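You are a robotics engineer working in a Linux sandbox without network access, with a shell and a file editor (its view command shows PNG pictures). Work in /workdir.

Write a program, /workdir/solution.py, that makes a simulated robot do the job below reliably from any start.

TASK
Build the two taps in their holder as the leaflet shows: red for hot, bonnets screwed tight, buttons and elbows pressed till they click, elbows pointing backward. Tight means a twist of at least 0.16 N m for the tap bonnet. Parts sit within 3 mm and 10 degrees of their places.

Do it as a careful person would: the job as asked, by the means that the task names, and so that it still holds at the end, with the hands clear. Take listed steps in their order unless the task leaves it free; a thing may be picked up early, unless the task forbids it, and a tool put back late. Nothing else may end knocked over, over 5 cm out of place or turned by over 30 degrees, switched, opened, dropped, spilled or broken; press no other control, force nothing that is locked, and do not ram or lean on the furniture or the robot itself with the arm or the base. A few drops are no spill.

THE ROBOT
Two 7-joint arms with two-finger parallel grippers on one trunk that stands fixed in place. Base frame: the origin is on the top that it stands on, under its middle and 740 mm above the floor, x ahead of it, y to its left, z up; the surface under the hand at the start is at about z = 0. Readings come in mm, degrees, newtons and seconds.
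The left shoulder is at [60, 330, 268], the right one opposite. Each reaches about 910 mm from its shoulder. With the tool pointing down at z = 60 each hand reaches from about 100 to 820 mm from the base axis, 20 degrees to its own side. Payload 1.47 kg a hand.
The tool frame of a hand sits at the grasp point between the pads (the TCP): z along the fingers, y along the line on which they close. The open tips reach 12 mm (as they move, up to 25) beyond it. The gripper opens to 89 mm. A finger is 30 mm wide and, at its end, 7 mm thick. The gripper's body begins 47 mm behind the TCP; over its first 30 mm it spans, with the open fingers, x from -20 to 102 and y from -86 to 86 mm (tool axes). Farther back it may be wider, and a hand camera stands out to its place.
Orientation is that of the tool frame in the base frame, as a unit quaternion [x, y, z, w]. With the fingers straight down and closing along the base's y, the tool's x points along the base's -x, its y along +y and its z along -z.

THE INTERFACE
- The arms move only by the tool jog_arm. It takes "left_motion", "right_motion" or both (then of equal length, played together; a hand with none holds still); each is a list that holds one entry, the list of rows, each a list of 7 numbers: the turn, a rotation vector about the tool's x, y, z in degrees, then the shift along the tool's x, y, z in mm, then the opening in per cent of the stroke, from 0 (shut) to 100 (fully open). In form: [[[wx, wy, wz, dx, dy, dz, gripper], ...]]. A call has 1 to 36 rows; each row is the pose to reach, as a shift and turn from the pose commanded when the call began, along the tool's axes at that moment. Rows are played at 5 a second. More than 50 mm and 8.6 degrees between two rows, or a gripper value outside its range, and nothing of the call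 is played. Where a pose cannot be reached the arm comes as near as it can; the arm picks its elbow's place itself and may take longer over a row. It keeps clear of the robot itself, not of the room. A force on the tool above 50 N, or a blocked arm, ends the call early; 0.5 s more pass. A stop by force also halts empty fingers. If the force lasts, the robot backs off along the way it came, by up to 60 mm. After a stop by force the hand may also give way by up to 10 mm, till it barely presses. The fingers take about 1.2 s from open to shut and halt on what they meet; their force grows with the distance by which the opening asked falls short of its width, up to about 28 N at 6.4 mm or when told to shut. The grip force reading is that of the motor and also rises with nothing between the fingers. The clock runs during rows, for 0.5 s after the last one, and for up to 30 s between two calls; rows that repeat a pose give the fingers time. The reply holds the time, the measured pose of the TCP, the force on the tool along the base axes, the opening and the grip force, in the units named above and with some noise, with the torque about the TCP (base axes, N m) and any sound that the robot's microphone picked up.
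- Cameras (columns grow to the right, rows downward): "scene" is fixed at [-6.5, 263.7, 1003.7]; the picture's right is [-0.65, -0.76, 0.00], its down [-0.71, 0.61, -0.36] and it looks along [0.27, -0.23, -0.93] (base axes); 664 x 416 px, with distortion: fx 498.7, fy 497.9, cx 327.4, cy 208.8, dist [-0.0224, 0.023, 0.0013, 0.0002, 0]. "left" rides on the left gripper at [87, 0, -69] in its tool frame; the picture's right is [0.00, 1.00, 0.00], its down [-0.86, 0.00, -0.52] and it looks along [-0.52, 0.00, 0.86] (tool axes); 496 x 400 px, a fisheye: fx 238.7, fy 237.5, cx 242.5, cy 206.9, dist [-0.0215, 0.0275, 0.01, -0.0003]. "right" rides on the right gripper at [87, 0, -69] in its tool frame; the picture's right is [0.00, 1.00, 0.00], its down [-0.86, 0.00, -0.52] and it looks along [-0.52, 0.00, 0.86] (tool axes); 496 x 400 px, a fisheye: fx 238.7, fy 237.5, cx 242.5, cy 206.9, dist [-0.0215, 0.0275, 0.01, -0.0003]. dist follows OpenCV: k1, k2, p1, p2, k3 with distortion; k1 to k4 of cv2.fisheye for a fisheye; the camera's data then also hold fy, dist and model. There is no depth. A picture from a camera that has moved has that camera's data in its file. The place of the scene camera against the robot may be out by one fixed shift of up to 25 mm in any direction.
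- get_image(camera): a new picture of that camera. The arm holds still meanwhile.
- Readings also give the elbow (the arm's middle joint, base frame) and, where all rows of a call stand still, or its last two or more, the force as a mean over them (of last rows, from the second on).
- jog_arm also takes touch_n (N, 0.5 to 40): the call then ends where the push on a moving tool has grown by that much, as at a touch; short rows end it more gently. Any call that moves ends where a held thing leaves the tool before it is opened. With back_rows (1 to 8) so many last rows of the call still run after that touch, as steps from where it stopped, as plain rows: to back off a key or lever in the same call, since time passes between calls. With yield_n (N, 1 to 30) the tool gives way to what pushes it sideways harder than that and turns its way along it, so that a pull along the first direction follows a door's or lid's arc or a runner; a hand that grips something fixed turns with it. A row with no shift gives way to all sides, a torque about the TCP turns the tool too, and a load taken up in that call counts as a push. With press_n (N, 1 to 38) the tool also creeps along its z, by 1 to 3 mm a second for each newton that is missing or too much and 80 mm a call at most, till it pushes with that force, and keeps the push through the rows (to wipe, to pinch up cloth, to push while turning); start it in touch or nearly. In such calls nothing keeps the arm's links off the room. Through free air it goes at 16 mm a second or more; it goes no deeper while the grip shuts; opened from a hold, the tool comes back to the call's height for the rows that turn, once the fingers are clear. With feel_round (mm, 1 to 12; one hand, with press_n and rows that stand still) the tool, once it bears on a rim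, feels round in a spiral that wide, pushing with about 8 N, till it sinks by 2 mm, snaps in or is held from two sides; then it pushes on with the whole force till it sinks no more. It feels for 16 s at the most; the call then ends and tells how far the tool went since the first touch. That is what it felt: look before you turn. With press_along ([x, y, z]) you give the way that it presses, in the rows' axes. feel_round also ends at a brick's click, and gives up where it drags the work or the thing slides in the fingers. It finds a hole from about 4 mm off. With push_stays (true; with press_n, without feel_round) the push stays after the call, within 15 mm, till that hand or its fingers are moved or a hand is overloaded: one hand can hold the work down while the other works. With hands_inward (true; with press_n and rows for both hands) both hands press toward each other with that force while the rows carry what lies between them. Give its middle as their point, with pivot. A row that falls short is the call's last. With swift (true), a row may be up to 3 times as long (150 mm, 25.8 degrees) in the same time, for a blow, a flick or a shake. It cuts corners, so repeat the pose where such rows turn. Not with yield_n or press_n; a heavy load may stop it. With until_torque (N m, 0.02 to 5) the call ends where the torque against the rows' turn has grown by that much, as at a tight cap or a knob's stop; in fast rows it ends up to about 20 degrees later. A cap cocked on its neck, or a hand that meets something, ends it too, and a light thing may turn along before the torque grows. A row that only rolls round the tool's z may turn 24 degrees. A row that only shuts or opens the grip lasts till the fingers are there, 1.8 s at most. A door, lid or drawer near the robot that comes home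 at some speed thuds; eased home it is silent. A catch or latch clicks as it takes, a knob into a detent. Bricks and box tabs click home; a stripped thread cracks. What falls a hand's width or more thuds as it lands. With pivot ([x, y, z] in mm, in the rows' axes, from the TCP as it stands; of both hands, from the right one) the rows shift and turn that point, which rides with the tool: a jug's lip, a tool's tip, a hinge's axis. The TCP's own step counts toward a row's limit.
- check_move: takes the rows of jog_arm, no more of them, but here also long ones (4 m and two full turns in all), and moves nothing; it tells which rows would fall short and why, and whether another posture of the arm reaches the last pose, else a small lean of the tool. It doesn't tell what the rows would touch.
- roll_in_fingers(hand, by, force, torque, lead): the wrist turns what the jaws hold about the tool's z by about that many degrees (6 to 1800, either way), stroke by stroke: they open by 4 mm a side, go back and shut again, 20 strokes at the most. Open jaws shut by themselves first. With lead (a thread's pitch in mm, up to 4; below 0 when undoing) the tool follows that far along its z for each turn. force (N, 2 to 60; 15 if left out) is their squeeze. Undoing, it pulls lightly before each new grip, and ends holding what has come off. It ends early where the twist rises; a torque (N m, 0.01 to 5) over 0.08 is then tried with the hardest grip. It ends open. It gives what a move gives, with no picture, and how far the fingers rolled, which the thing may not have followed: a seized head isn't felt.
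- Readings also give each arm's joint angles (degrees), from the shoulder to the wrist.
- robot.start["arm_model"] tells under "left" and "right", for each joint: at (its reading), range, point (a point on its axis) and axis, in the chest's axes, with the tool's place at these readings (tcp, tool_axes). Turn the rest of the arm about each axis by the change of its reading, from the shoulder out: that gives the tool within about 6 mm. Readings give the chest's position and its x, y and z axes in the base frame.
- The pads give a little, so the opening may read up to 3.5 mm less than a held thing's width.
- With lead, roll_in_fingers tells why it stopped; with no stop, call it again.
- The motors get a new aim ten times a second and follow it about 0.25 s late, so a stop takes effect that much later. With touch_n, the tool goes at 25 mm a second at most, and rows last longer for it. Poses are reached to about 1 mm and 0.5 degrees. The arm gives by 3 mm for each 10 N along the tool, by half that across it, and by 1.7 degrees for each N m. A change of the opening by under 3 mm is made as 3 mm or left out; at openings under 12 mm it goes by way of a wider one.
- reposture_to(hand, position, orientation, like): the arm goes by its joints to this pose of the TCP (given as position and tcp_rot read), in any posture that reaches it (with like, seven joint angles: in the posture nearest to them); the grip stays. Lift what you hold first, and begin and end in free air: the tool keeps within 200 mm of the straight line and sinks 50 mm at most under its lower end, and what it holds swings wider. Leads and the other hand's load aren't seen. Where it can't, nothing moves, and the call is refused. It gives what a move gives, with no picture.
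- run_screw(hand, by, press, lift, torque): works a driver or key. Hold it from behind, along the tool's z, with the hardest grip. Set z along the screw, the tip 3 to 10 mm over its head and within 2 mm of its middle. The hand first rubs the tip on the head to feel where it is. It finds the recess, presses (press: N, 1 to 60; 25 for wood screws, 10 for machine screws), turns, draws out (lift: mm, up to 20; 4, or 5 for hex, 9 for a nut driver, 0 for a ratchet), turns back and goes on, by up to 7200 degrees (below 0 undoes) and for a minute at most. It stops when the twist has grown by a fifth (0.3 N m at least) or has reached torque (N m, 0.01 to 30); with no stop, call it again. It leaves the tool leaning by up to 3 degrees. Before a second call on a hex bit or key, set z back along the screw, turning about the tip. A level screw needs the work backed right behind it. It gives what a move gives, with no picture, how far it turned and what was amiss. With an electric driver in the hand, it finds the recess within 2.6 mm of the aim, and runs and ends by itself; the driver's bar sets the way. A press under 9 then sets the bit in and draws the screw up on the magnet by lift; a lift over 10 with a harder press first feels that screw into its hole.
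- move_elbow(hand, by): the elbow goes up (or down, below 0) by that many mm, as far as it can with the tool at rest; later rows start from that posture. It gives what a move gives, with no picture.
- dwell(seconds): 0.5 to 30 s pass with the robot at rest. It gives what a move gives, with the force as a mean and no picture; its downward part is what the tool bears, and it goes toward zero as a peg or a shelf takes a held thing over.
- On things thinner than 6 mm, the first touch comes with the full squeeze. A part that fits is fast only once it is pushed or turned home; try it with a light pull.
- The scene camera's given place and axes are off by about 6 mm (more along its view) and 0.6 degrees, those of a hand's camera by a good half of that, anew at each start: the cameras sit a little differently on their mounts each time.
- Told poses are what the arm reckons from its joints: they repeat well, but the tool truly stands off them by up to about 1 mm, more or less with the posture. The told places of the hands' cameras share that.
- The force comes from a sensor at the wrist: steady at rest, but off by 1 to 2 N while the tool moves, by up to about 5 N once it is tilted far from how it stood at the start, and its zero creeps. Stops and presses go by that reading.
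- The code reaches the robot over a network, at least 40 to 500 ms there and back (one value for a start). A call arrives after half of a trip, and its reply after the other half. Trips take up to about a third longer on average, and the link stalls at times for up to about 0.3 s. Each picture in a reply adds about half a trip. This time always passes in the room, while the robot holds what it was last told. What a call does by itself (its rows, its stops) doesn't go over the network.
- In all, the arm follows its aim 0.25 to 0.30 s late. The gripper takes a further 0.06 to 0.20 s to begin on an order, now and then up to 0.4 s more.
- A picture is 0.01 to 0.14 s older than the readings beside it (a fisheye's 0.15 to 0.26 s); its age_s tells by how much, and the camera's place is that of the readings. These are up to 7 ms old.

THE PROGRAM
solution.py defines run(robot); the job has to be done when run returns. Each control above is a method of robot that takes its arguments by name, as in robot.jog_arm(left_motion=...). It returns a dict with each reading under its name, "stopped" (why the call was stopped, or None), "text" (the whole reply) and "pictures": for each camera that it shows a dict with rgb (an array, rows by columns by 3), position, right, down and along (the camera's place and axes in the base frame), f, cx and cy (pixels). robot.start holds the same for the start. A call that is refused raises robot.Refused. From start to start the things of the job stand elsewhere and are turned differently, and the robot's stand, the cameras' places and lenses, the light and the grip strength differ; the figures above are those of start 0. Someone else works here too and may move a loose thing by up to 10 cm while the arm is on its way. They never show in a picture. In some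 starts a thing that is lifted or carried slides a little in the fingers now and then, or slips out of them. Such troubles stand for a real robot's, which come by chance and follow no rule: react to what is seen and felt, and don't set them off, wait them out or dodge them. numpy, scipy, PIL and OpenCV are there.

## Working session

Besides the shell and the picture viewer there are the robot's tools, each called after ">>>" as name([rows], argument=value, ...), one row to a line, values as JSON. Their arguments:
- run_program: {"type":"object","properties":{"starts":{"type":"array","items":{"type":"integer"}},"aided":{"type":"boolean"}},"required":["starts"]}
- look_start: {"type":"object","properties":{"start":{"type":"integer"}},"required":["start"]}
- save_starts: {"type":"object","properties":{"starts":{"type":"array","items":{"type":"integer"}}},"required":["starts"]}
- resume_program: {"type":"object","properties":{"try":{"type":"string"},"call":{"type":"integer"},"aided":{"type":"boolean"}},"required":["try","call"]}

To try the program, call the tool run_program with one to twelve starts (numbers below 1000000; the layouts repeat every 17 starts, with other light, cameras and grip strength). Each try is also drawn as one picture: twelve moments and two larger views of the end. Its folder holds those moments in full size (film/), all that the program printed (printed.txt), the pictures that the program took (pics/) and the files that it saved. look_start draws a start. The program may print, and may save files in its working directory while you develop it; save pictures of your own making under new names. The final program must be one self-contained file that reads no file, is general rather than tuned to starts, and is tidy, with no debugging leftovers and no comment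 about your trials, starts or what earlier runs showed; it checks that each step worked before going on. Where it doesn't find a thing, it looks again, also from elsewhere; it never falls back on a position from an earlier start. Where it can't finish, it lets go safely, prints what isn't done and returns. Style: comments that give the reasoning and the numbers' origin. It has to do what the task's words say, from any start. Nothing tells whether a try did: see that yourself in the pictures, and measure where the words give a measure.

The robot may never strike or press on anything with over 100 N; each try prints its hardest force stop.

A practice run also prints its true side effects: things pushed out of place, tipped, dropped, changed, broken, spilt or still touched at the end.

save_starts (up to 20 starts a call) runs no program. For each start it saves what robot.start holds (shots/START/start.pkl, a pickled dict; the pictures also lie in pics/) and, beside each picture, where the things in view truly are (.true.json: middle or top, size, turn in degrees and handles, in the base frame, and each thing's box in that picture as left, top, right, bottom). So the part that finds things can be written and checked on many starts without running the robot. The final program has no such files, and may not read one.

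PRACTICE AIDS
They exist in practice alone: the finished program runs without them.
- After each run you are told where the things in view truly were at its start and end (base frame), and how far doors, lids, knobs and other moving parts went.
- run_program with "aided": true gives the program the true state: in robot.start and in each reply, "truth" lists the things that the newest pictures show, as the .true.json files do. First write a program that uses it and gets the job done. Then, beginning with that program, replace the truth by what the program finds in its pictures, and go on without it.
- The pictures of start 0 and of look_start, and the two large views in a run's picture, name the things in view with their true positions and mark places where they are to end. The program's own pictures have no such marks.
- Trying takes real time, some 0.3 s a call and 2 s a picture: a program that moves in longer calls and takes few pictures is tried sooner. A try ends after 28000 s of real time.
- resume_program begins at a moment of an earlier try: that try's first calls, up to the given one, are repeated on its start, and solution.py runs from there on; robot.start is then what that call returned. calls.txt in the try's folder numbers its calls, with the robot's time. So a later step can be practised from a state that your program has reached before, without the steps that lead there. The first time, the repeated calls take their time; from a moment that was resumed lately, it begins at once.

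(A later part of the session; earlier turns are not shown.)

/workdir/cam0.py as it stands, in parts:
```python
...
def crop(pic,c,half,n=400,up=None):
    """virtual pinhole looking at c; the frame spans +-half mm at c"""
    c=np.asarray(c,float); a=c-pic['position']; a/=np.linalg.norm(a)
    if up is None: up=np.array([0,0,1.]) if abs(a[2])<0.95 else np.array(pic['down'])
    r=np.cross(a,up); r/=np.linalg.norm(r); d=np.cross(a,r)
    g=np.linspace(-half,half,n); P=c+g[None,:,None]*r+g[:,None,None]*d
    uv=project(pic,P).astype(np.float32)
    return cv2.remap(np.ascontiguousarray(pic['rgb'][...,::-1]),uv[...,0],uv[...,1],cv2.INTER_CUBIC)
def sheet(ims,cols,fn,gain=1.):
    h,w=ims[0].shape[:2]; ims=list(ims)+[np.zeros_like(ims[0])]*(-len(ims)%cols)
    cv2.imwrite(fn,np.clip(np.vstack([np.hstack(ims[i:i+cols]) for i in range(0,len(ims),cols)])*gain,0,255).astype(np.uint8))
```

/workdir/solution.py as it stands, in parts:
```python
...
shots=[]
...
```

>>> run_program(starts=[2])

```text
start 2: the program ran to its end; ended at 320 s after 237 calls; force stops 0; side effects: none; picture: runs/007_start2/film.png
truly, at the start (base frame, mm): tap block middle [176.0, -136.0, 28.0], turned 108.0 degrees; valve seal middle [202.0, 184.0, 6.0], turned -103.0 degrees; red plunger middle [89.0, 232.0, 23.0], turned -114.0 degrees; spring middle [321.0, 321.0, 13.0], turned 69.0 degrees; brass washer middle [375.0, 285.0, 16.0], turned -90.0 degrees; valve seal middle [416.0, 212.0, 12.0], turned -103.0 degrees; blue plunger middle [132.0, 92.0, 23.0], turned -48.0 degrees; spring middle [301.0, 395.0, 6.0], turned 6.0 degrees; brass washer middle [375.0, 225.0, 16.0], turned -90.0 degrees; tap bonnet middle [397.0, -197.0, 12.0], turned 127.0 degrees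; red push button middle [510.0, 262.0, 7.0], turned -34.0 degrees; red hose elbow middle [316.0, -160.0, 8.0], turned 163.0 degrees; tap bonnet middle [246.0, -324.0, 12.0], turned -154.0 degrees; blue push button middle [363.0, 418.0, 7.0], turned 170.0 degrees; blue hose elbow middle [413.0, -14.0, 8.0], turned 44.0 degrees; tap leaflet middle [614.0, -28.0, 133.0], turned -88.0 degrees
truly, at the end (base frame, mm): tap block middle [176.0, -136.0, 28.0], turned 108.0 degrees; valve seal middle [202.0, 184.0, 6.0], turned -103.0 degrees; red plunger middle [89.0, 232.0, 23.0], turned -114.0 degrees; spring middle [321.0, 321.0, 13.0], turned 69.0 degrees; brass washer middle [375.0, 285.0, 16.0], turned -90.0 degrees; valve seal middle [416.0, 212.0, 12.0], turned -103.0 degrees; blue plunger middle [132.0, 92.0, 23.0], turned -48.0 degrees; spring middle [301.0, 395.0, 6.0], turned 6.0 degrees; brass washer middle [375.0, 225.0, 16.0], turned -90.0 degrees; tap bonnet middle [397.0, -197.0, 12.0], turned 127.0 degrees; red push button middle [510.0, 262.0, 7.0], turned -34.0 degrees; red hose elbow middle [316.0, -160.0, 8.0], turned 163.0 degrees; tap bonnet middle [246.0, -324.0, 12.0], turned -154.0 degrees; blue push button middle [363.0, 418.0, 7.0], turned 170.0 degrees; blue hose elbow middle [413.0, -14.0, 8.0], turned 44.0 degrees; parts board middle [348.0, 285.0, 7.0], turned -90.0 degrees
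go right [ 168.1 -138.6   83.2] err 19.9 None
```

```bash
cd /workdir; python3 -c "
from cam0 import *
import pickle
S=pickle.load(open('runs/007_start2/shots.pkl','rb'))
print([(i,s[0]) for i,s in enumerate(S)])
S2=pickle.load(open('runs/007_start2/shots2.pkl','rb'))
ims=[]
for pic,p,R,w,q in S2:
    im=crop(pic,p+[0,0,90],150,500); ims.append(im); print(pic['position'],p,w)
ims.append(cv2.resize(S[-3][2]['rgb'][:,48:448,::-1],(500,500)))
sheet(ims,3,'v/a.png',1.5)
ims=[]
for i in (0,6,11,12,20,24,25,26,27,28,31,32,35,36,37):
    n,side,pic,p,R,c,yaw,tilt=S[i]
    h={'holder':75,'block':70}.get(n,26)
    im=crop(pic,c,h,310); cv2.putText(im,'%d %s %d %d'%(i,n,yaw,tilt),(2,12),0,0.45,(255,255,255)); ims.append(im)
sheet(ims,5,'v/b.png',1.3)
"
```

```text
[(0, 'holder'), (1, 'holder'), (2, 'holder'), (3, 'holder'), (4, 'holder'), (5, 'holder'), (6, 'holder'), (7, 'holder'), (8, 'holder'), (9, 'holder'), (10, 'holder'), (11, 'holder'), (12, 'holder'), (13, 'holder'), (14, 'holder'), (15, 'holder'), (16, 'holder'), (17, 'holder'), (18, 'holder'), (19, 'holder'), (20, 'block'), (21, 'block'), (22, 'block'), (23, 'block'), (24, 'block'), (25, 'block'), (26, 'block'), (27, 'block'), (28, 'block'), (29, 'bonnet'), (30, 'bonnet'), (31, 'bonnet'), (32, 'elbow'), (33, 'elbow'), (34, 'elbow'), (35, 'elbow'), (36, 'elbow'), (37, 'elbow'), (38, 'fingers'), (39, 'fingers'), (40, 'fingers'), (41, 'fingers')]
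[300.2 170.2 207.2] [ 298.9 -119.3  229.1] 36.0
[300.2 170.2 207.2] [ 299.7 -120.   229.9] 36.0
[300.2 170.2 207.2] [ 300.2 -119.7  230.1] 88.7
[300.2 170.2 207.2] [ 299.5 -120.1  230.4] 13.3
[300.2 170.2 207.2] [ 300.5 -119.6  229.3] 13.3
```

View /workdir/v/a.png

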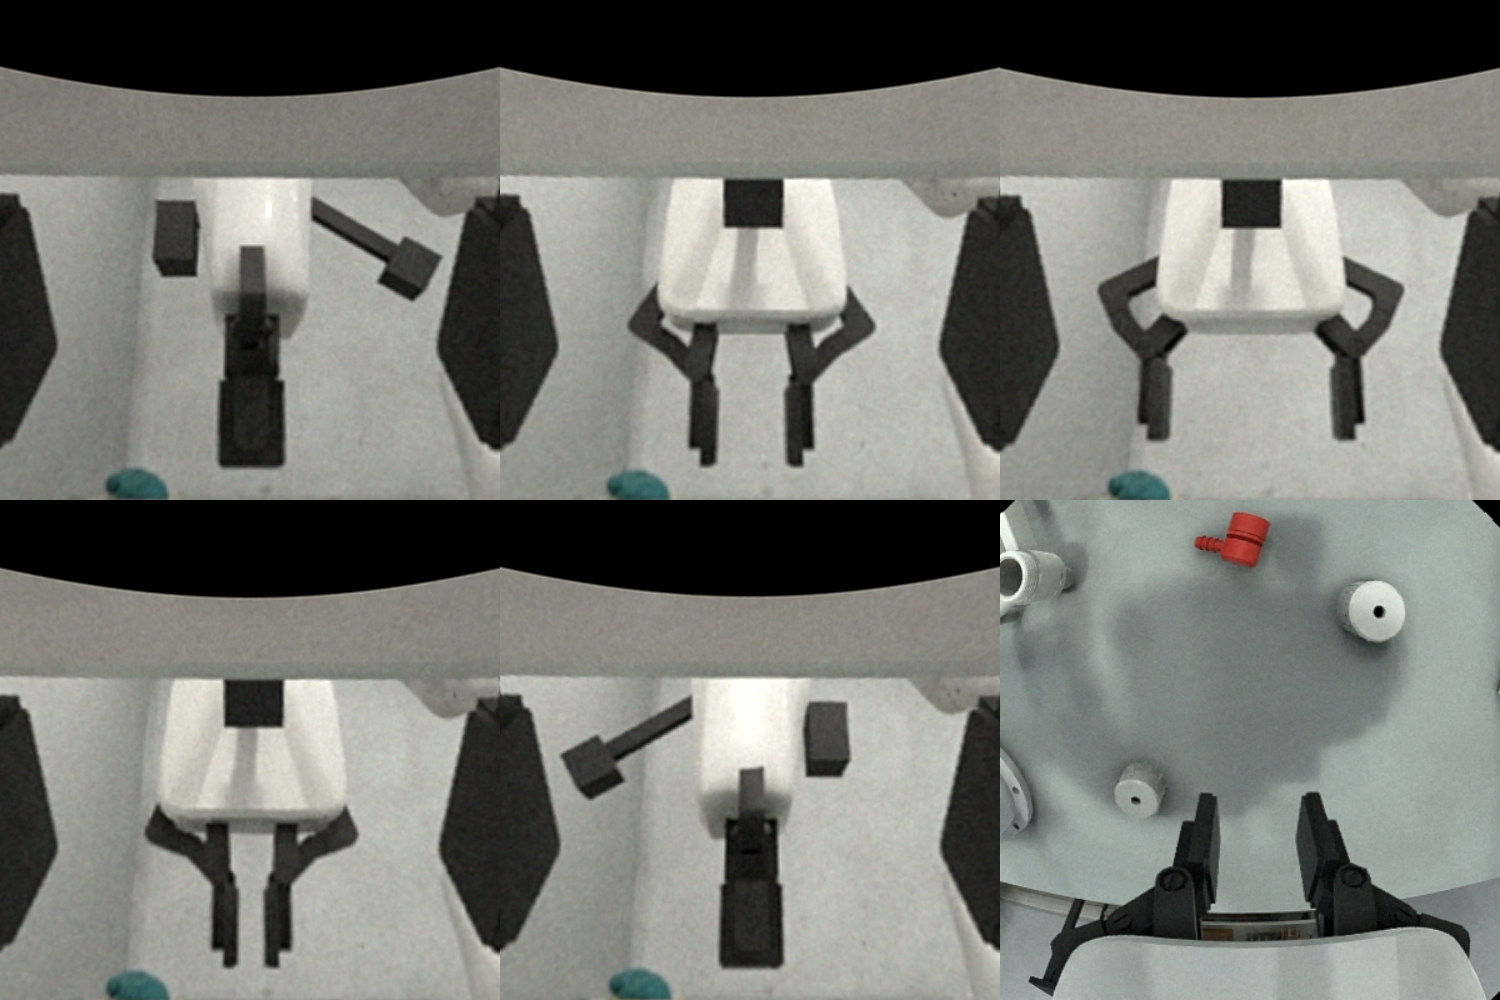

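View /workdir/v/b.png

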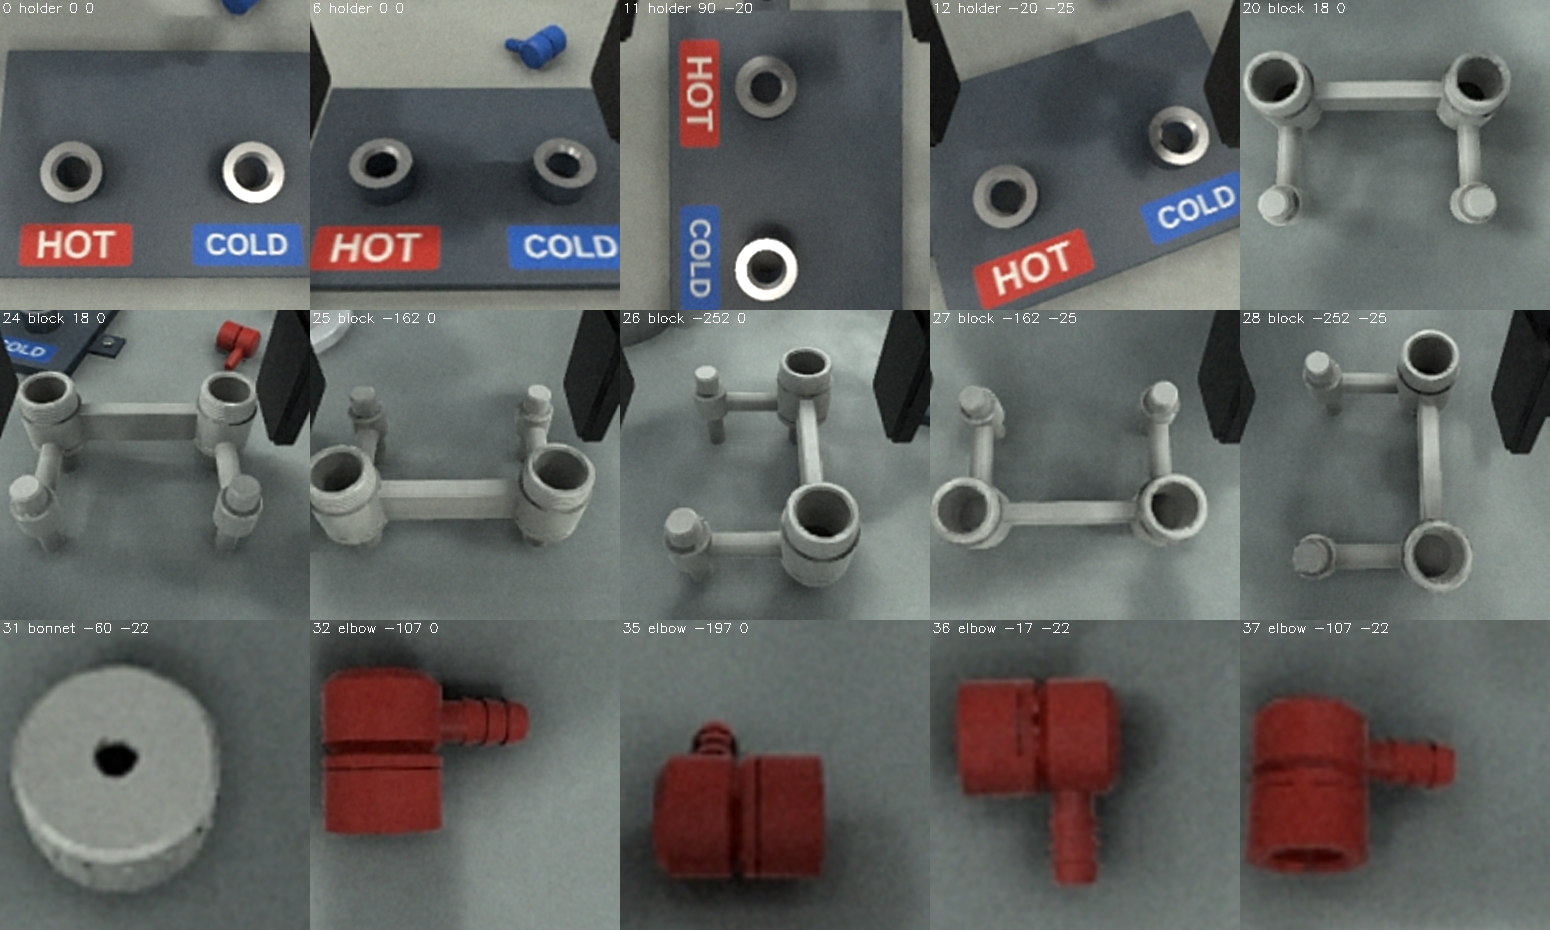

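```bash
cd /workdir
cat > fit0.py <<'E'
import numpy as np, cv2
from scipy.spatial.transform import Rotation as Rot
from scipy.ndimage import gaussian_filter1d
Z=np.array([0,0,1.])
def unit(v): return v/np.linalg.norm(v,axis=-1,keepdims=True)
class Shot:
    def __init__(s,pic,mount=None):
        s.rgb=pic['rgb'].astype(np.float32); s.pic=pic
        s.told=np.array(pic['position'],float),Rot.from_matrix(np.array([pic['right'],pic['down'],pic['along']]).T).as_matrix()
        s.k=pic['dist']; s.f=np.array([pic['f'],pic['fy']]); s.c=np.array([pic['cx'],pic['cy']]); s.set(np.zeros(6) if mount is None else mount)
    def set(s,m):
        p,M=s.told; s.eye=p+M@m[:3]; s.M=M@Rot.from_rotvec(m[3:6],degrees=True).as_matrix(); s.fs=1+(m[6]/100 if len(m)>6 else 0)
    def project(s,P):
        q=(P-s.eye)@s.M; k=s.k
        r=np.hypot(q[...,0],q[...,1])+1e-12; t=np.arctan2(r,q[...,2]); t2=t*t
        return q[...,:2]*(t*(1+t2*(k[0]+t2*(k[1]+t2*(k[2]+t2*k[3]))))/r)[...,None]*s.f*s.fs+s.c
    def sample(s,uv,img=None):
        uv=uv.astype(np.float32)
        return cv2.remap(s.rgb if img is None else img,uv[...,0],uv[...,1],cv2.INTER_CUBIC,borderMode=cv2.BORDER_REPLICATE)
def ring(c,r,axis=Z,n=48):
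    a=unit(np.cross(axis,[1,0.1,0.03])); b=np.cross(axis,a); t=np.arange(n)[:,None]*2*np.pi/n
    O=a*np.cos(t)+b*np.sin(t); return np.stack([c+r*O,np.cross(axis,O),O],1)
def line(a,b,out,n=12):
    t=(np.arange(n)[:,None]+1)/(n+1); return np.stack([a+(b-a)*t,np.tile(unit(b-a),(n,1)),np.tile(out,(n,1))],1)
def measure(s,E,w,reach):
    uv=s.project(E[:,0]); t=unit(s.project(E[:,0]+0.1*E[:,1])-uv); n=t[:,::-1]*[1,-1]
    n*=np.sign(np.sum(n*(s.project(E[:,0]+0.1*E[:,2])-uv),1))[:,None]
    d=np.arange(-reach-2,reach+2.01,0.25)
    pr=np.mean([s.sample(uv[:,None]+n[:,None]*d[:,None]+t[:,None]*o) for o in (-1,0,1)],0)
    g=-gaussian_filter1d(pr,2,axis=1,order=1)*4
    g=np.linalg.norm(g,axis=2) if w is None else g@np.array(w,float)
    sc=np.where((g>=np.roll(g,1,1))&(g>=np.roll(g,-1,1))&(abs(d)<=reach),g*(1-0.5*(d/reach)**2),0)
    i=np.clip(sc.argmax(1),1,len(d)-2); r=np.arange(len(i))
    a,b,c=g[r,i-1],g[r,i],g[r,i+1]; off=d[i]+0.125*(a-c)/np.minimum(a-2*b+c,-1e-6)
    st=sc[r,i]; H,W=s.rgb.shape[:2]; st=st*((uv[:,0]>8)&(uv[:,0]<W-8)&(uv[:,1]>5)&(uv[:,1]<H-5))
    return uv+n*np.clip(off,-reach,reach)[:,None],n,st
def fit(model,x,shots,reaches=(8,5,3,2,2),prior=1e-4,verbose=False):
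    x=np.array(x,float); x0=x.copy()
    for reach in reaches:
        obs=[[measure(s,E,w,reach) for E,w in model(x,s)] for s in shots]
        def res(x):
            return np.concatenate([np.sum((s.project(E[:,0])-o[0])*o[1],1) for s,ob in zip(shots,obs) for (E,w),o in zip(model(x,s),ob)])
        st=np.concatenate([o[2] for ob in obs for o in ob]); w0=np.clip(st/12,0,1)**2
        r=res(x); J=np.array([(res(x+0.01*e)-r)/0.01 for e in np.eye(len(x))]).T
        dx=np.zeros(len(x))
        for k in range(8):
            rr=r+J@dx; w=w0/(1+(rr/max(0.3,reach*0.6**k))**2)
            A=J.T@(J*w[:,None])+np.diag(prior*np.ones(len(x)))
            dx=-np.linalg.solve(A,J.T@(w*r)+prior*(x-x0))
        x=x+dx
    rr=res(x)
    if verbose: print('median res',np.median(abs(rr[w0>.5])),'inl',np.mean((abs(rr)<0.7)&(w0>.5)))
    return x
def draw(s,parts,c,half,n=400):
    c=np.asarray(c,float); a=unit(c-s.eye); up=Z if abs(a[2])<0.95 else s.M[:,1]
    r=unit(np.cross(a,up)); d=np.cross(a,r); g=np.linspace(-half,half,n)
    im=np.ascontiguousarray(np.clip(s.sample(s.project(c+g[None,:,None]*r+g[:,None,None]*d))[...,::-1]*1.3,0,255).astype(np.uint8))
    for E,w in parts:
        v=E[:,0]-s.eye; v=v*(np.linalg.norm(c-s.eye)/(v@a))[:,None]
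        for u in np.c_[v@r,v@d]: cv2.circle(im,tuple(int(t) for t in np.round(((u/half+1)/2*(n-1))*16)),12,(0,255,0),-1,cv2.LINE_AA,4)
    return im
def plane(s,o,ex,ey,x0,x1,y0,y1,k=4,grid=10):
    X,Y=np.meshgrid(np.arange(x0,x1,1/k),np.arange(y0,y1,1/k))
    im=np.ascontiguousarray(np.clip(s.sample(s.project(o+X[...,None]*ex+Y[...,None]*ey))[...,::-1]*1.4,0,255).astype(np.uint8))
    ov=im.copy()
    for x in range(x0,x1):
        if x%grid==0: cv2.line(ov,((x-x0)*k,0),((x-x0)*k,9999),(0,255,0),1); cv2.putText(im,str(x),((x-x0)*k+1,10),0,0.33,(0,255,255))
    for y in range(y0,y1):
        if y%grid==0: cv2.line(ov,(0,(y-y0)*k),(9999,(y-y0)*k),(0,255,0),1); cv2.putText(im,str(y),(0,(y-y0)*k-1),0,0.33,(0,255,255))
    return cv2.addWeighted(im,0.8,ov,0.2,0)
E
python3 -c "
from fit0 import *
import pickle
S=pickle.load(open('runs/007_start2/shots.pkl','rb'))
S2=pickle.load(open('runs/007_start2/shots2.pkl','rb'))
X=np.array([1.,0,0]);Y=np.array([0,1.,0])
a=plane(Shot(S[0][2]),np.array([0,0,10.]),Y,X,-80,140,240,380,4)
ims=[]
for i in (0,1,2):
    pic,p,R,w,q=S2[i]; ims.append(plane(Shot(pic),p,X,-Z,-120,120,-120,40,2,20))
b=np.hstack(ims); print(a.shape,b.shape)
o=np.zeros((880,1440,3),np.uint8); o[:560,:880]=a; o[560:]=b
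cv2.imwrite('v/a.png',o)
"
```

```text
(560, 880, 3) (320, 1440, 3)
```

View /workdir/v/a.png

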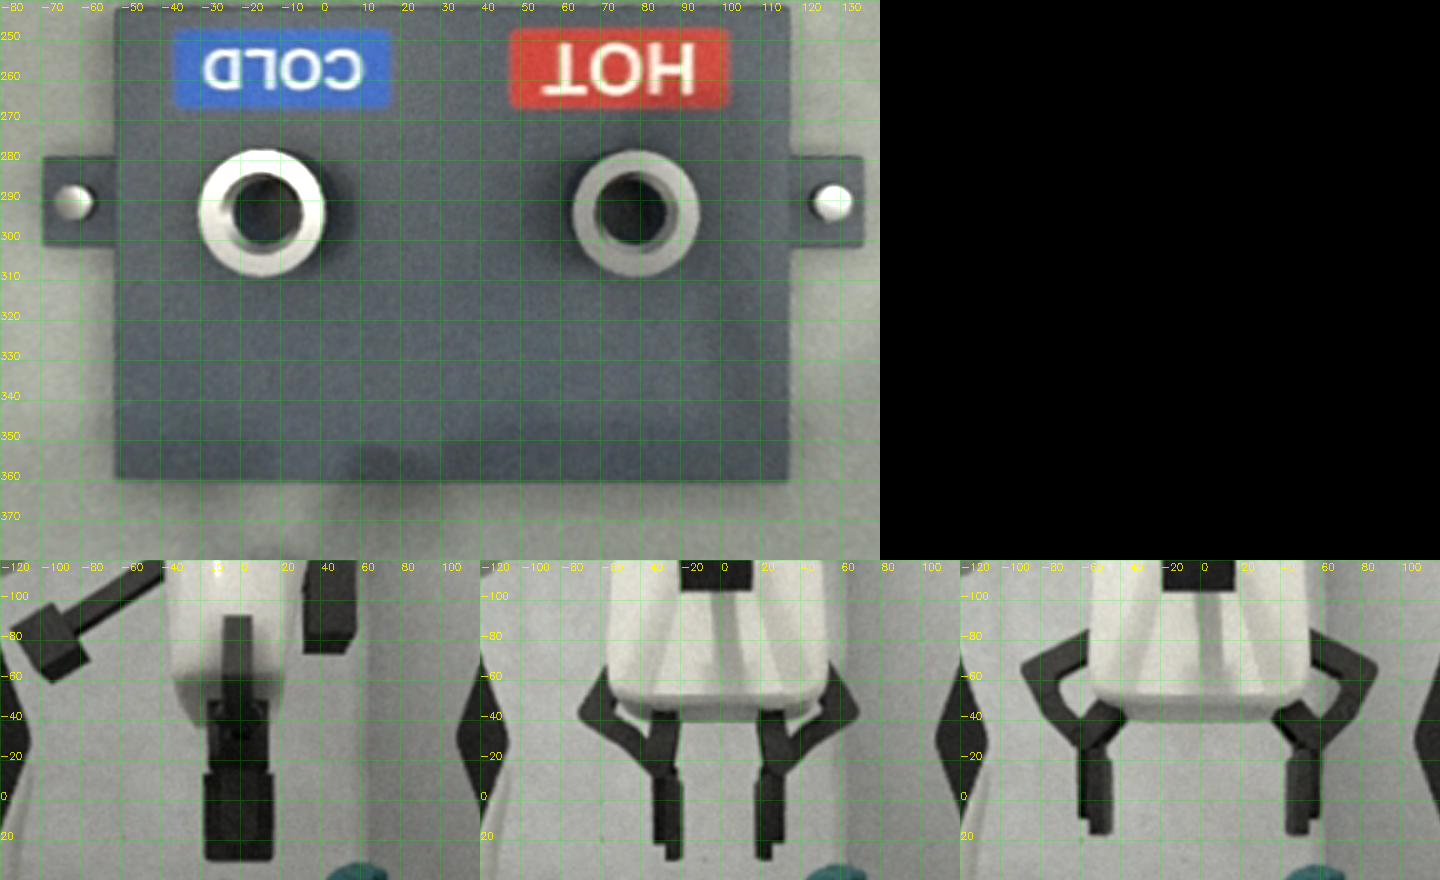

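```bash
cd /workdir; cat > ba.py <<'E'
from fit0 import *
import pickle
np.set_printoptions(precision=2,suppress=True,linewidth=170)
S=pickle.load(open('runs/007_start2/shots.pkl','rb'))
RED=(1,-1,0);BLUE=(-1,0,1)
def frame(x,y,yaw):
    c,s=np.cos(np.radians(yaw)),np.sin(np.radians(yaw)); return np.array([x,y,0.]),np.array([c,s,0]),np.array([-s,c,0])
def holder(p,g):
    o,X,Y=frame(*p); half,zs,ro,lx,lw,lh,ly,zl=g; out=[]
    for sg,w in ((1,RED),(-1,BLUE)):
        out.append((ring(o+Y*sg*half+Z*zs,ro),None))
        c=o+X*lx+Y*sg*ly+Z*zl
        out.append((np.vstack([line(c+a*X*lh-Y*lw,c+a*X*lh+Y*lw,a*X,16) for a in(1,-1)]+[line(c+a*Y*lw-X*lh,c+a*Y*lw+X*lh,a*Y,5) for a in(1,-1)]),w))
    return out
M={}
for side,idx in (('left',range(13)),('right',range(13,20))):
    shots=[Shot(S[i][2]) for i in idx]
    def model(x,s): s.set(x[:7]); return holder(x[7:10],x[10:])
    x=fit(model,[0]*7+[290,32,0, 42,22,14,-33,27,10,42,10],shots,(12,10,8,5,3,2,2),verbose=True); print(side,x[:7],x[7:10],x[10:])
    G=x[10:]
    def model2(y,s): s.set(y[:6]); return holder(y[6:9],y[9:])
    y=fit(model2,np.r_[x[:6],x[7:]],shots,(3,2,2),verbose=True); print(side,y[:6],y[6:9],y[9:]); M[side]=y
    for s in shots:
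        s.set(y[:6]); z=fit(lambda z,s:[(E+np.array([[0,0,z[3]],[0,0,0],[0,0,0]]),w) for E,w in holder(z[:3],y[9:])],np.r_[y[6:9],0],[s],(2,2)); print('   ',z-np.r_[y[6:9],0])
pickle.dump(M,open('mount2.pkl','wb'))
E
time python3 ba.py
```

```text
median res 0.25021112281513264 inl 0.6427350427350428
left [-0.43  5.01  1.72 -0.09 -0.17 -0.18  0.92] [294.35  31.49   0.04] [ 42.47  26.36  11.35 -31.07  27.02   9.92  41.93  10.6 ]
median res 0.237600992101064 inl 0.6722222222222223
left [-0.45  5.13  3.27 -0.07 -0.17 -0.17] [294.6   31.48   0.03] [ 42.15  26.53  11.64 -31.29  27.02   9.91  41.92  10.8 ]
    [0.09 0.01 0.08 0.01]
    [-0.01  0.17  0.02  0.08]
    [-0.03  0.08 -0.03 -0.19]
    [0.17 0.17 0.03 0.14]
    [ 0.1  -0.07 -0.01  0.11]
    [-0.08 -0.14 -0.02  0.12]
    [-0.09 -0.06 -0.05 -0.07]
    [ 0.02  0.01  0.04 -0.17]
    [-0.12  0.15  0.01  0.  ]
    [-0.07  0.03 -0.05  0.01]
    [ 0.1 -0.3 -0.  -0.1]
    [-0.37 -0.4  -0.09  0.31]
    [ 0.12  0.15 -0.04  0.07]
median res 0.3729699287623398 inl 0.2777777777777778
right [ -0.86 -10.73 -57.71  -1.35   0.3   -0.36  46.89] [292.18  34.82   0.72] [ 39.75  14.99  13.04 -29.48  23.32   8.82  39.68   5.56]
median res 0.33935803502977513 inl 0.13174603174603175
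right [ -7.55 -11.87 -59.8   -2.51   2.28  -0.78] [291.33  33.95   1.33] [ 39.43  19.25  13.1  -30.77  24.15   8.22  37.7   11.28]
    [-1.03 -0.67 -0.35  1.23]
    [-0.55  0.85  0.29  0.27]
    [ 0.06 -1.    0.89  1.59]
    [-0.24  2.75  0.45 -7.33]
    [ 0.36  0.03 -0.03 -0.7 ]
    [-0.03 -0.98  0.25 -0.63]
    [-1.9  -0.42 -0.3  -1.85]
real	0m3.439s
user	0m3.479s
sys	0m0.100s
```

```bash
cd /workdir; python3 - <<'E'
s=open('ba.py').read()
s=s.replace("""    x=fit(model,[0]*7+[290,32,0, 42,22,14,-33,27,10,42,10],shots,(12,10,8,5,3,2,2),verbose=True)""","""    def m0(x,s): s.set(x[:6]); return holder(x[6:9],G0)[1::2]
    G0=[42,26,14,-31.3,27,10,42,10.5]
    x=fit(m0,[0]*6+[294,32,0],shots,(16,12,8,5,3,2),prior=1e-1,verbose=True); print(x)
    x=fit(model,np.r_[x[:6],0,x[6:],G0],shots,(3,2,2),verbose=True)""")
s=s.replace("zs,ro),None)","zs,ro),(.33,.33,.33))")
s+="""
shots=[Shot(S[i][2],M['left'][:6]) for i in (0,7,12)]
from cam0 import sheet
sheet([draw(s,holder(M['left'][6:9],M['left'][9:]),[285,74,20],45,450) for s in shots],3,'v/a.png')
"""
open('ba.py','w').write(s)
E
python3 ba.py
```

```text
median res 0.16433135433536966 inl 0.9404761904761905
[ -0.22   4.91   3.27  -0.1   -0.24  -0.2  294.55  31.47   0.02]
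median res 0.14264998186363648 inl 0.9252136752136753
left [-0.37  5.16  1.86 -0.06 -0.18 -0.18  0.8 ] [297.3   31.53   0.03] [ 41.95  26.38  14.1  -34.02  27.02   9.92  41.94  10.71]
median res 0.15041107611765425 inl 0.9286324786324787
left [-0.38  5.24  3.15 -0.03 -0.18 -0.18] [297.3   31.53   0.03] [ 41.94  26.47  14.09 -34.03  27.03   9.92  41.95  10.8 ]
    [ 0.02 -0.01  0.04 -0.01]
    [-0.08  0.23  0.02 -0.17]
    [ 0.02  0.1  -0.02  0.05]
    [0.19 0.16 0.06 0.14]
    [ 0.09 -0.07 -0.02  0.01]
    [-0.09 -0.14 -0.04  0.09]
    [-0.1  -0.   -0.05  0.02]
    [ 0.03 -0.02  0.02 -0.08]
    [0.06 0.12 0.07 0.19]
    [-0.07 -0.1  -0.03 -0.12]
    [ 0.06 -0.28  0.01 -0.07]
    [-0.48 -0.36 -0.08 -0.05]
    [ 0.13  0.12 -0.05 -0.06]
median res 0.12914023035656613 inl 0.9931972789115646
[ -5.7   -0.2   -8.88   0.01  -0.42   0.15 295.21  30.4    0.09]
median res 0.10414138705999998 inl 0.9976190476190476
right [-6.03 -0.79 -9.28 -0.01 -0.33  0.22  0.69] [298.05  30.51   0.07] [ 42.09  25.22  14.09 -34.16  27.09   9.94  42.07   9.46]
median res 0.10510926150272354 inl 0.9976190476190476
right [-6.02 -0.73 -8.07  0.01 -0.33  0.21] [298.05  30.51   0.08] [ 42.07  25.25  14.09 -34.17  27.11   9.94  42.1    9.45]
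    [ 0.02  0.03  0.05 -0.05]
    [-0.06 -0.24 -0.03 -0.14]
    [0.13 0.06 0.01 0.03]
    [-0.02 -0.02 -0.04 -0.02]
    [-0.15  0.15  0.02  0.26]
    [-0.09 -0.04 -0.01 -0.05]
    [ 0.03 -0.   -0.03 -0.  ]
```

View /workdir/v/a.png

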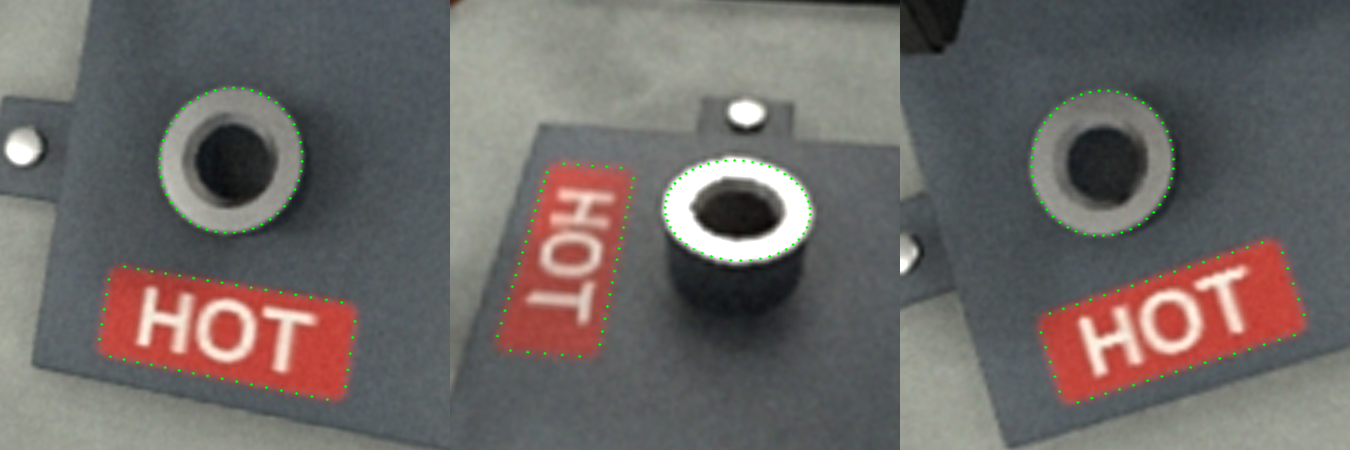

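```bash
cd /workdir
cat > geo.py <<'E'
from fit0 import *
from cam0 import sheet
import pickle,json
np.set_printoptions(precision=2,suppress=True,linewidth=170)
print({(t['name'],tuple(t['size'])) for s in range(17) for t in json.load(open(f'shots/{s}/pics/000_scene.true.json'))['things']})
S=pickle.load(open('runs/007_start2/shots.pkl','rb'))
MR=np.array([-6.03,-0.79,-9.28,-0.01,-0.33,0.22,0.69])
def frame(x,y,yaw):
    c,s=np.cos(np.radians(yaw)),np.sin(np.radians(yaw)); return np.array([x,y,0.]),np.array([c,s,0]),np.array([-s,c,0])
L=(.33,.33,.33); D=(-.33,-.33,-.33)
def block(p,g):
    o,X,Y=frame(*p); half,zt,ri,ro,px,zp,rp=g; out=[]
    for sg in (1,-1):
        out+=[(ring(o+Y*sg*half+Z*zt,ri),D),(ring(o+Y*sg*half+Z*zt,ro),L),(ring(o+Y*sg*half+X*px+Z*zp,rp,n=24),L)]
    return out
shots=[Shot(S[i][2],MR) for i in (20,21,22,24,25,26,27,28)]
o,X,Y=frame(176,-136,198); o=o-X*22.5
x=np.array([o[0],o[1],198,42,55.3,10,12.7,50,55.3,6])
G=x[3:]
y=fit(lambda x,s:block(x,G),x[:3],shots,(4,3,2),verbose=True)
x=fit(lambda x,s:block(x[:3],x[3:]),np.r_[y,G],shots,(3,2,2,2),verbose=True); print(x)
o,X,Y=frame(*x[:3])
ims=[draw(shots[i],block(x[:3],x[3:]),o+X*22+Z*40,65,480) for i in (0,3,5)]
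a=np.hstack(ims)
b=np.hstack([plane(shots[5],o+Y*42,X,-Z,-20,70,-70,10,5,5),plane(shots[5],o-Y*42,X,-Z,-20,70,-70,10,5,5),plane(shots[3],o,Y,-Z,-54,54,-70,10,5,5)])
cv2.imwrite('v/a.png',np.vstack([a,b]))
shots=[Shot(S[i][2],MR) for i in (29,30,31)]
x=fit(lambda x,s:[(ring(x[:3],x[3]),L),(ring(x[:3],x[4],n=16),D)],[397,-197,23.3,16,3.5],shots,(4,3,2,2),verbose=True); print('bonnet',x)
E
python3 geo.py
```

```text
{('brass washer', (18.0, 18.0, 5.0)), ('valve seal', (18.0, 18.0, 12.0)), ('red plunger', (17.0, 17.0, 46.0)), ('blue plunger', (17.0, 17.0, 46.0)), ('blue push button', (24.0, 24.0, 14.0)), ('parts board', (190.0, 220.0, 14.0)), ('box of gloves', (75.0, 40.0, 55.0)), ('tap bonnet', (35.0, 35.0, 24.0)), ('blue hose elbow', (21.0, 37.0, 27.0)), ('tap leaflet', (420.0, 193.0, 265.0)), ('red hose elbow', (21.0, 37.0, 27.0)), ('tap block', (113.0, 74.0, 56.0)), ('red push button', (24.0, 24.0, 14.0)), ('spring', (13.0, 13.0, 14.0))}
median res 0.557822588647476 inl 0.49635416666666665
median res 0.39879143117910754 inl 0.671875
[ 197.62 -127.93  198.36   42.06   55.1     9.57   12.46   49.97   49.56    5.4 ]
median res 0.2241709328968547 inl 0.7916666666666666
bonnet [ 396.82 -197.27   21.85   17.55    3.53]
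```

View /workdir/v/a.png

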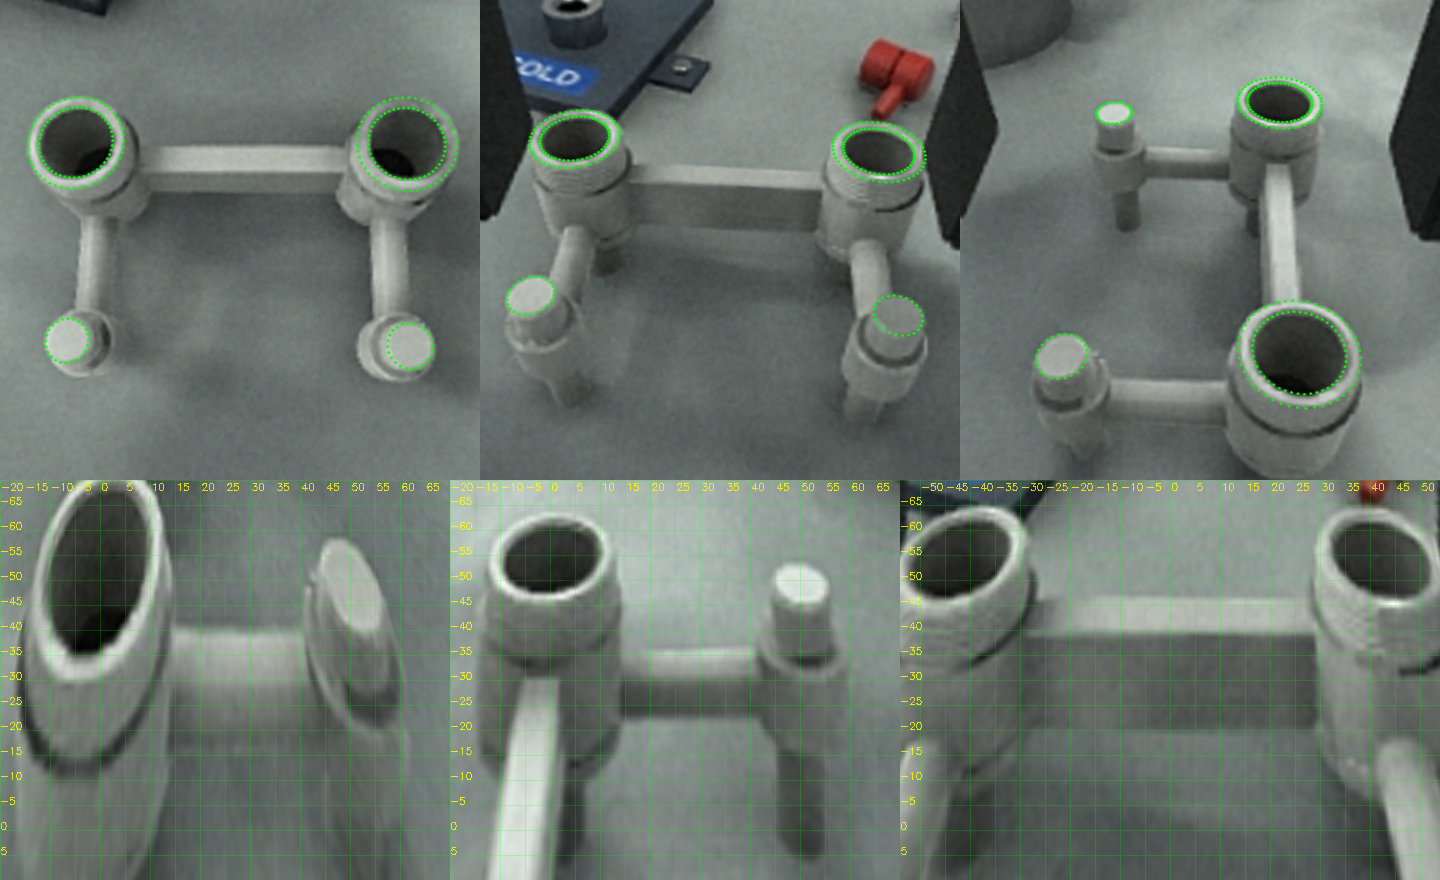

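```bash
cd /workdir
mkdir -p src; cat > src/10_base.py <<'E'
import itertools

import cv2
import numpy as np
from scipy import ndimage
from scipy.spatial.transform import Rotation

X, Y, Z = np.eye(3)


class Trouble(Exception):
    """A step did not work out; the caller looks again and may try anew."""


# ---------------------------------------------------------------- geometry

def unit(v):
    return v / np.maximum(np.linalg.norm(v, axis=-1, keepdims=True), 1e-12)


def turn(axis, degrees):
    return Rotation.from_rotvec(np.asarray(axis, float) * degrees, degrees=True).as_matrix()


def rotvec(R):
    return Rotation.from_matrix(R).as_rotvec(degrees=True)


def heading(v):
    return np.degrees(np.arctan2(v[..., 1], v[..., 0]))


def wrap(degrees):
    return (degrees + 180) % 360 - 180


def pose(R=np.eye(3), p=(0, 0, 0)):
    T = np.eye(4)
    T[:3, :3], T[:3, 3] = R, p
    return T


def shifted(T, by):
    return pose(T[:3, :3], T[:3, 3] + by)


def placed(T, points):
    """Points of a frame (or of a stack of frames) in the frame above it."""
    return points @ np.swapaxes(T[..., :3, :3], -1, -2) + (T[..., None, :3, 3] if T.ndim > 2 else T[:3, 3])


def tool_axes(yaw, lean=0.0):
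    """Fingers down, the camera looking towards yaw; a lean above 0 raises the camera's side."""
    return turn(Z, yaw) @ turn(Y, lean) @ np.diag([-1.0, 1.0, -1.0])


def between(A, B, share):
    R = A[:3, :3] @ turn(rotvec(A[:3, :3].T @ B[:3, :3]), share)
    return pose(R, A[:3, 3] + share * (B[:3, 3] - A[:3, 3]))

E
cat > src/20_camera.py <<'E'

# ---------------------------------------------------------------- pictures

CAMERA = np.array([87.0, 0.0, -69.0])   # the hand camera in the tool frame


class Shot:
    """One picture of a hand camera, with the pose of the tool that took it."""

    def __init__(self, picture, arm):
        self.rgb = picture["rgb"].astype(np.float32)
        self.side, self.tool, self.width = arm.side, arm.pose.copy(), arm.width
        axes = np.array([picture["right"], picture["down"], picture["along"]]).T
        self.told = np.array(picture["position"], float), Rotation.from_matrix(axes).as_matrix()
        self.focal = np.array([picture["f"], picture["fy"]])
        self.middle = np.array([picture["cx"], picture["cy"]])
        self.lens = np.r_[1.0, picture["dist"]][::-1]
        self.mount(arm.mount)

    def mount(self, error):
        """Correct the told camera by a shift (mm), a turn (degrees) and a zoom (per cent)."""
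        eye, axes = self.told
        self.eye = eye + axes @ error[:3]
        self.axes = axes @ turn(error[3:6], 1)
        self.scale = self.focal * (1 + error[6] / 100)

    def project(self, points):
        q = (points - self.eye) @ self.axes
        r = np.hypot(q[..., 0], q[..., 1]) + 1e-12
        angle = np.arctan2(r, q[..., 2])
        return q[..., :2] * (angle * np.polyval(self.lens, angle ** 2) / r)[..., None] * self.scale + self.middle

    def rays(self, pixels):
        q = (np.asarray(pixels, float) - self.middle) / self.scale
        r = np.linalg.norm(q, axis=-1, keepdims=True) + 1e-12
        angle = r
        for _ in range(6):
            angle = r / np.polyval(self.lens, angle ** 2)
        return np.concatenate([q / r * np.sin(angle), np.cos(angle)], -1) @ self.axes.T

    def at_height(self, pixels, z):
        ray = self.rays(pixels)
        return self.eye + ray * ((z - self.eye[2]) / np.minimum(ray[..., 2:], -1e-3))

    def sample(self, pixels, image=None, how=cv2.INTER_LINEAR):
        uv = pixels.astype(np.float32)
        return cv2.remap(self.rgb if image is None else image, uv[..., 0], uv[..., 1], how,
                         borderMode=cv2.BORDER_REPLICATE)

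E
cat > src/30_arm.py <<'E'

# ---------------------------------------------------------------- the arms

class Arm:
    """One arm: its kinematics, and the robot's calls in terms of poses in the base frame."""

    def __init__(self, robot, side):
        self.robot, self.side = robot, side
        self.sign = 1 if side == "left" else -1
        model = robot.start["arm_model"][side]
        chest = pose(np.array(robot.start["chest axes"]).T, robot.start["chest position"])
        self.zero, self.limits = np.array(model["at"]), np.array(model["range"])
        self.points = placed(chest, np.array(model["point"]))
        self.axes = unit(np.array(model["axis"]) @ chest[:3, :3].T)
        self.tool = chest @ pose(Rotation.from_matrix(np.array(model["tool_axes"]).T).as_matrix(), model["tcp"])
        self.foot = self.points[0] * (1, 1, 0)
        self.mount = np.zeros(7)
        self.opening = 100.0
        self.read(robot.start)
        self.aim = self.pose

    # -- kinematics, for many postures at once

    def forward(self, q):
        """Tool poses, and a point and the axis of each joint."""
        R, t = np.tile(np.eye(3), (len(q), 1, 1)), np.zeros((len(q), 3))
        points, axes = [], []
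        for point, axis, angle in zip(self.points, self.axes, (q - self.zero).T):
            points.append(R @ point + t)
            axes.append(R @ axis)
            R = R @ turn(axis, angle[:, None])
            t = points[-1] - R @ point
        T = np.tile(np.eye(4), (len(q), 1, 1))
        T[:, :3, :3], T[:, :3, 3] = R, t
        return T @ self.tool, np.stack(points, 1), np.stack(axes, 1)

    def inverse(self, targets, swivel=0.0):
        """Postures with the elbow up (third joint at swivel) for tool poses, and which of them exist."""
        wrist = targets[:, :3, 3] - 200 * targets[:, :3, 2] - self.foot
        far = np.hypot(wrist[:, 0], wrist[:, 1])
        q = np.zeros((len(targets), 7))
        q[:, 0] = -self.sign * heading(wrist) - swivel
        q[:, 1] = np.interp(far, (150, 400, 700), (-60, -5, 55))
        q[:, 2] = swivel
        q[:, 3] = np.interp(far, (150, 400, 700), (168, 135, 45))
        q[:, 5] = 180 - q[:, 1] - q[:, 3]
        left = rotvec(np.swapaxes(self.forward(q)[0][:, :3, :3], 1, 2) @ targets[:, :3, :3])
        q[:, 6] = left[:, 2] * (self.axes[6] @ self.tool[:3, 2])
        free = [0, 1, 3, 4, 5, 6]
        for _ in range(30):
            T, points, axes = self.forward(q)
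            # 200 mm, about the hand's length, weighs a turn against a shift.
            miss = np.c_[targets[:, :3, 3] - T[:, :3, 3],
                         200 * np.radians(rotvec(targets[:, :3, :3] @ np.swapaxes(T[:, :3, :3], 1, 2)))]
            if np.abs(miss).max() < 0.1:
                break
            J = np.concatenate([np.cross(axes, T[:, None, :3, 3] - points), 200 * axes], 2)[:, free]
            step = np.degrees(np.linalg.solve(J @ np.swapaxes(J, 1, 2) + 100 * np.eye(6), J @ miss[..., None]))[..., 0]
            q[:, free] += step * np.minimum(1, 25 / (np.abs(step).max(1, keepdims=True) + 1e-9))
        q[:, [0, 4, 6]] = wrap(q[:, [0, 4, 6]])
        inside = ((q > self.limits[:, 0] + 3) & (q < self.limits[:, 1] - 3)).all(1)
        return q, inside & (np.abs(miss).max(1) < 1)

    # -- calls

    def read(self, reply):
        side = self.side
        self.pose = pose(Rotation.from_quat(reply[side + "_tcp_rot"]).as_matrix(), reply[side + "_position"])
        self.q = np.array(reply[side + "_joint angles"])
        self.width = reply[side + "_grip_width"]
        self.force = np.array(reply[side + "_contact_force"])
        self.reply = reply
        return reply

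    def rows(self, poses):
        return [[*map(float, rotvec(T[:3, :3])), *map(float, T[:3, 3]), float(self.opening)]
                for T in np.linalg.inv(self.aim) @ np.array(poses)]

    def steps(self, path, step):
        """The path cut into rows; a row may be 50 mm and 8.6 degrees long."""
        poses = [self.aim]
        for goal in path:
            last = poses[-1]
            count = max(np.linalg.norm(goal[:3, 3] - last[:3, 3]) / step,
                        np.linalg.norm(rotvec(last[:3, :3].T @ goal[:3, :3])) / 8, 1e-6)
            count = int(np.ceil(count))
            poses += [between(last, goal, (i + 1) / count) for i in range(count)]
        return poses[1:]

    def move(self, *path, step=40, **options):
        """Go through the poses; tells why the robot stopped, or None."""
        poses = self.steps(path, step)
        for first in range(0, len(poses), 36):
            part = poses[first:first + 36]
            reply = self.read(self.robot.jog_arm(**{self.side + "_motion": [self.rows(part)]}, **options))
            short = np.linalg.norm(self.pose[:3, 3] - part[-1][:3, 3]) > 3
            if reply["stopped"] or short or "press_n" in options:
                self.aim = self.pose
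                return reply["stopped"] or ("fell short" if short else None)
            # The robot's own aim is not told. The arm scatters about it, so the readings slowly give it away.
            self.aim = between(part[-1], self.pose, 0.25)
        return None

    def reposture(self, T, q):
        try:
            reply = self.read(self.robot.reposture_to(
                hand=self.side, position=T[:3, 3].tolist(),
                orientation=Rotation.from_matrix(T[:3, :3]).as_quat().tolist(), like=q.tolist()))
        except self.robot.Refused as refusal:
            raise Trouble(f"the {self.side} arm cannot take a posture: {refusal}") from None
        self.aim = self.pose if reply["stopped"] else T
        if reply["stopped"]:
            raise Trouble(reply["stopped"])

    def wait(self, seconds=0.5):
        return self.read(self.robot.dwell(seconds=seconds))

    def look(self):
        """A picture at rest: it is up to 0.26 s old, and the arm follows its aim 0.3 s late."""
        self.wait()
        return Shot(self.robot.get_image(camera=self.side)["pictures"][self.side], self)

E
cat > build.sh <<'E'
#!/bin/bash
cd /workdir; cat src/*.py > tap.py; python3 -m py_compile tap.py
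E
chmod +x build.sh; ./build.sh
cat > solution.py <<'E'
import sys,pickle
sys.path.insert(0,'/workdir')
from tap import *
def run(robot):
    arms=[Arm(robot,s) for s in ('left','right')]
    shots=[]
    def go(A,T):
        q,ok=A.inverse(T[None])
        if not ok[0]: print('no ik',T[:3,3],q); return False
        try: A.reposture(T,q[0])
        except Trouble as e: print(A.side,T[:3,3].round(),e); return False
        return True
    def polar(A,az,r,z,yaw,lean=0):
        az*=A.sign
        return pose(tool_axes(az+A.sign*yaw,lean),A.foot+turn(Z,az)@[r,0,z])
    for A in arms:
        A.opening=0; A.move(A.aim)
        go(A,polar(A,60,330,300,20))
    for A in arms:
        for az in (85,55,25,-5,-35,-60):
            if go(A,polar(A,az,330,210,15,-10)): shots.append(A.look())
        for az in (-70,-40,-10,20,50,85):
            if go(A,polar(A,az,310,210,180,0)): shots.append(A.look())
        go(A,polar(A,60,330,300,90))
    for s in shots: s.rgb=s.rgb.astype(np.uint8)
    pickle.dump(shots,open('survey.pkl','wb'))
E
```

```text
(no output)
```

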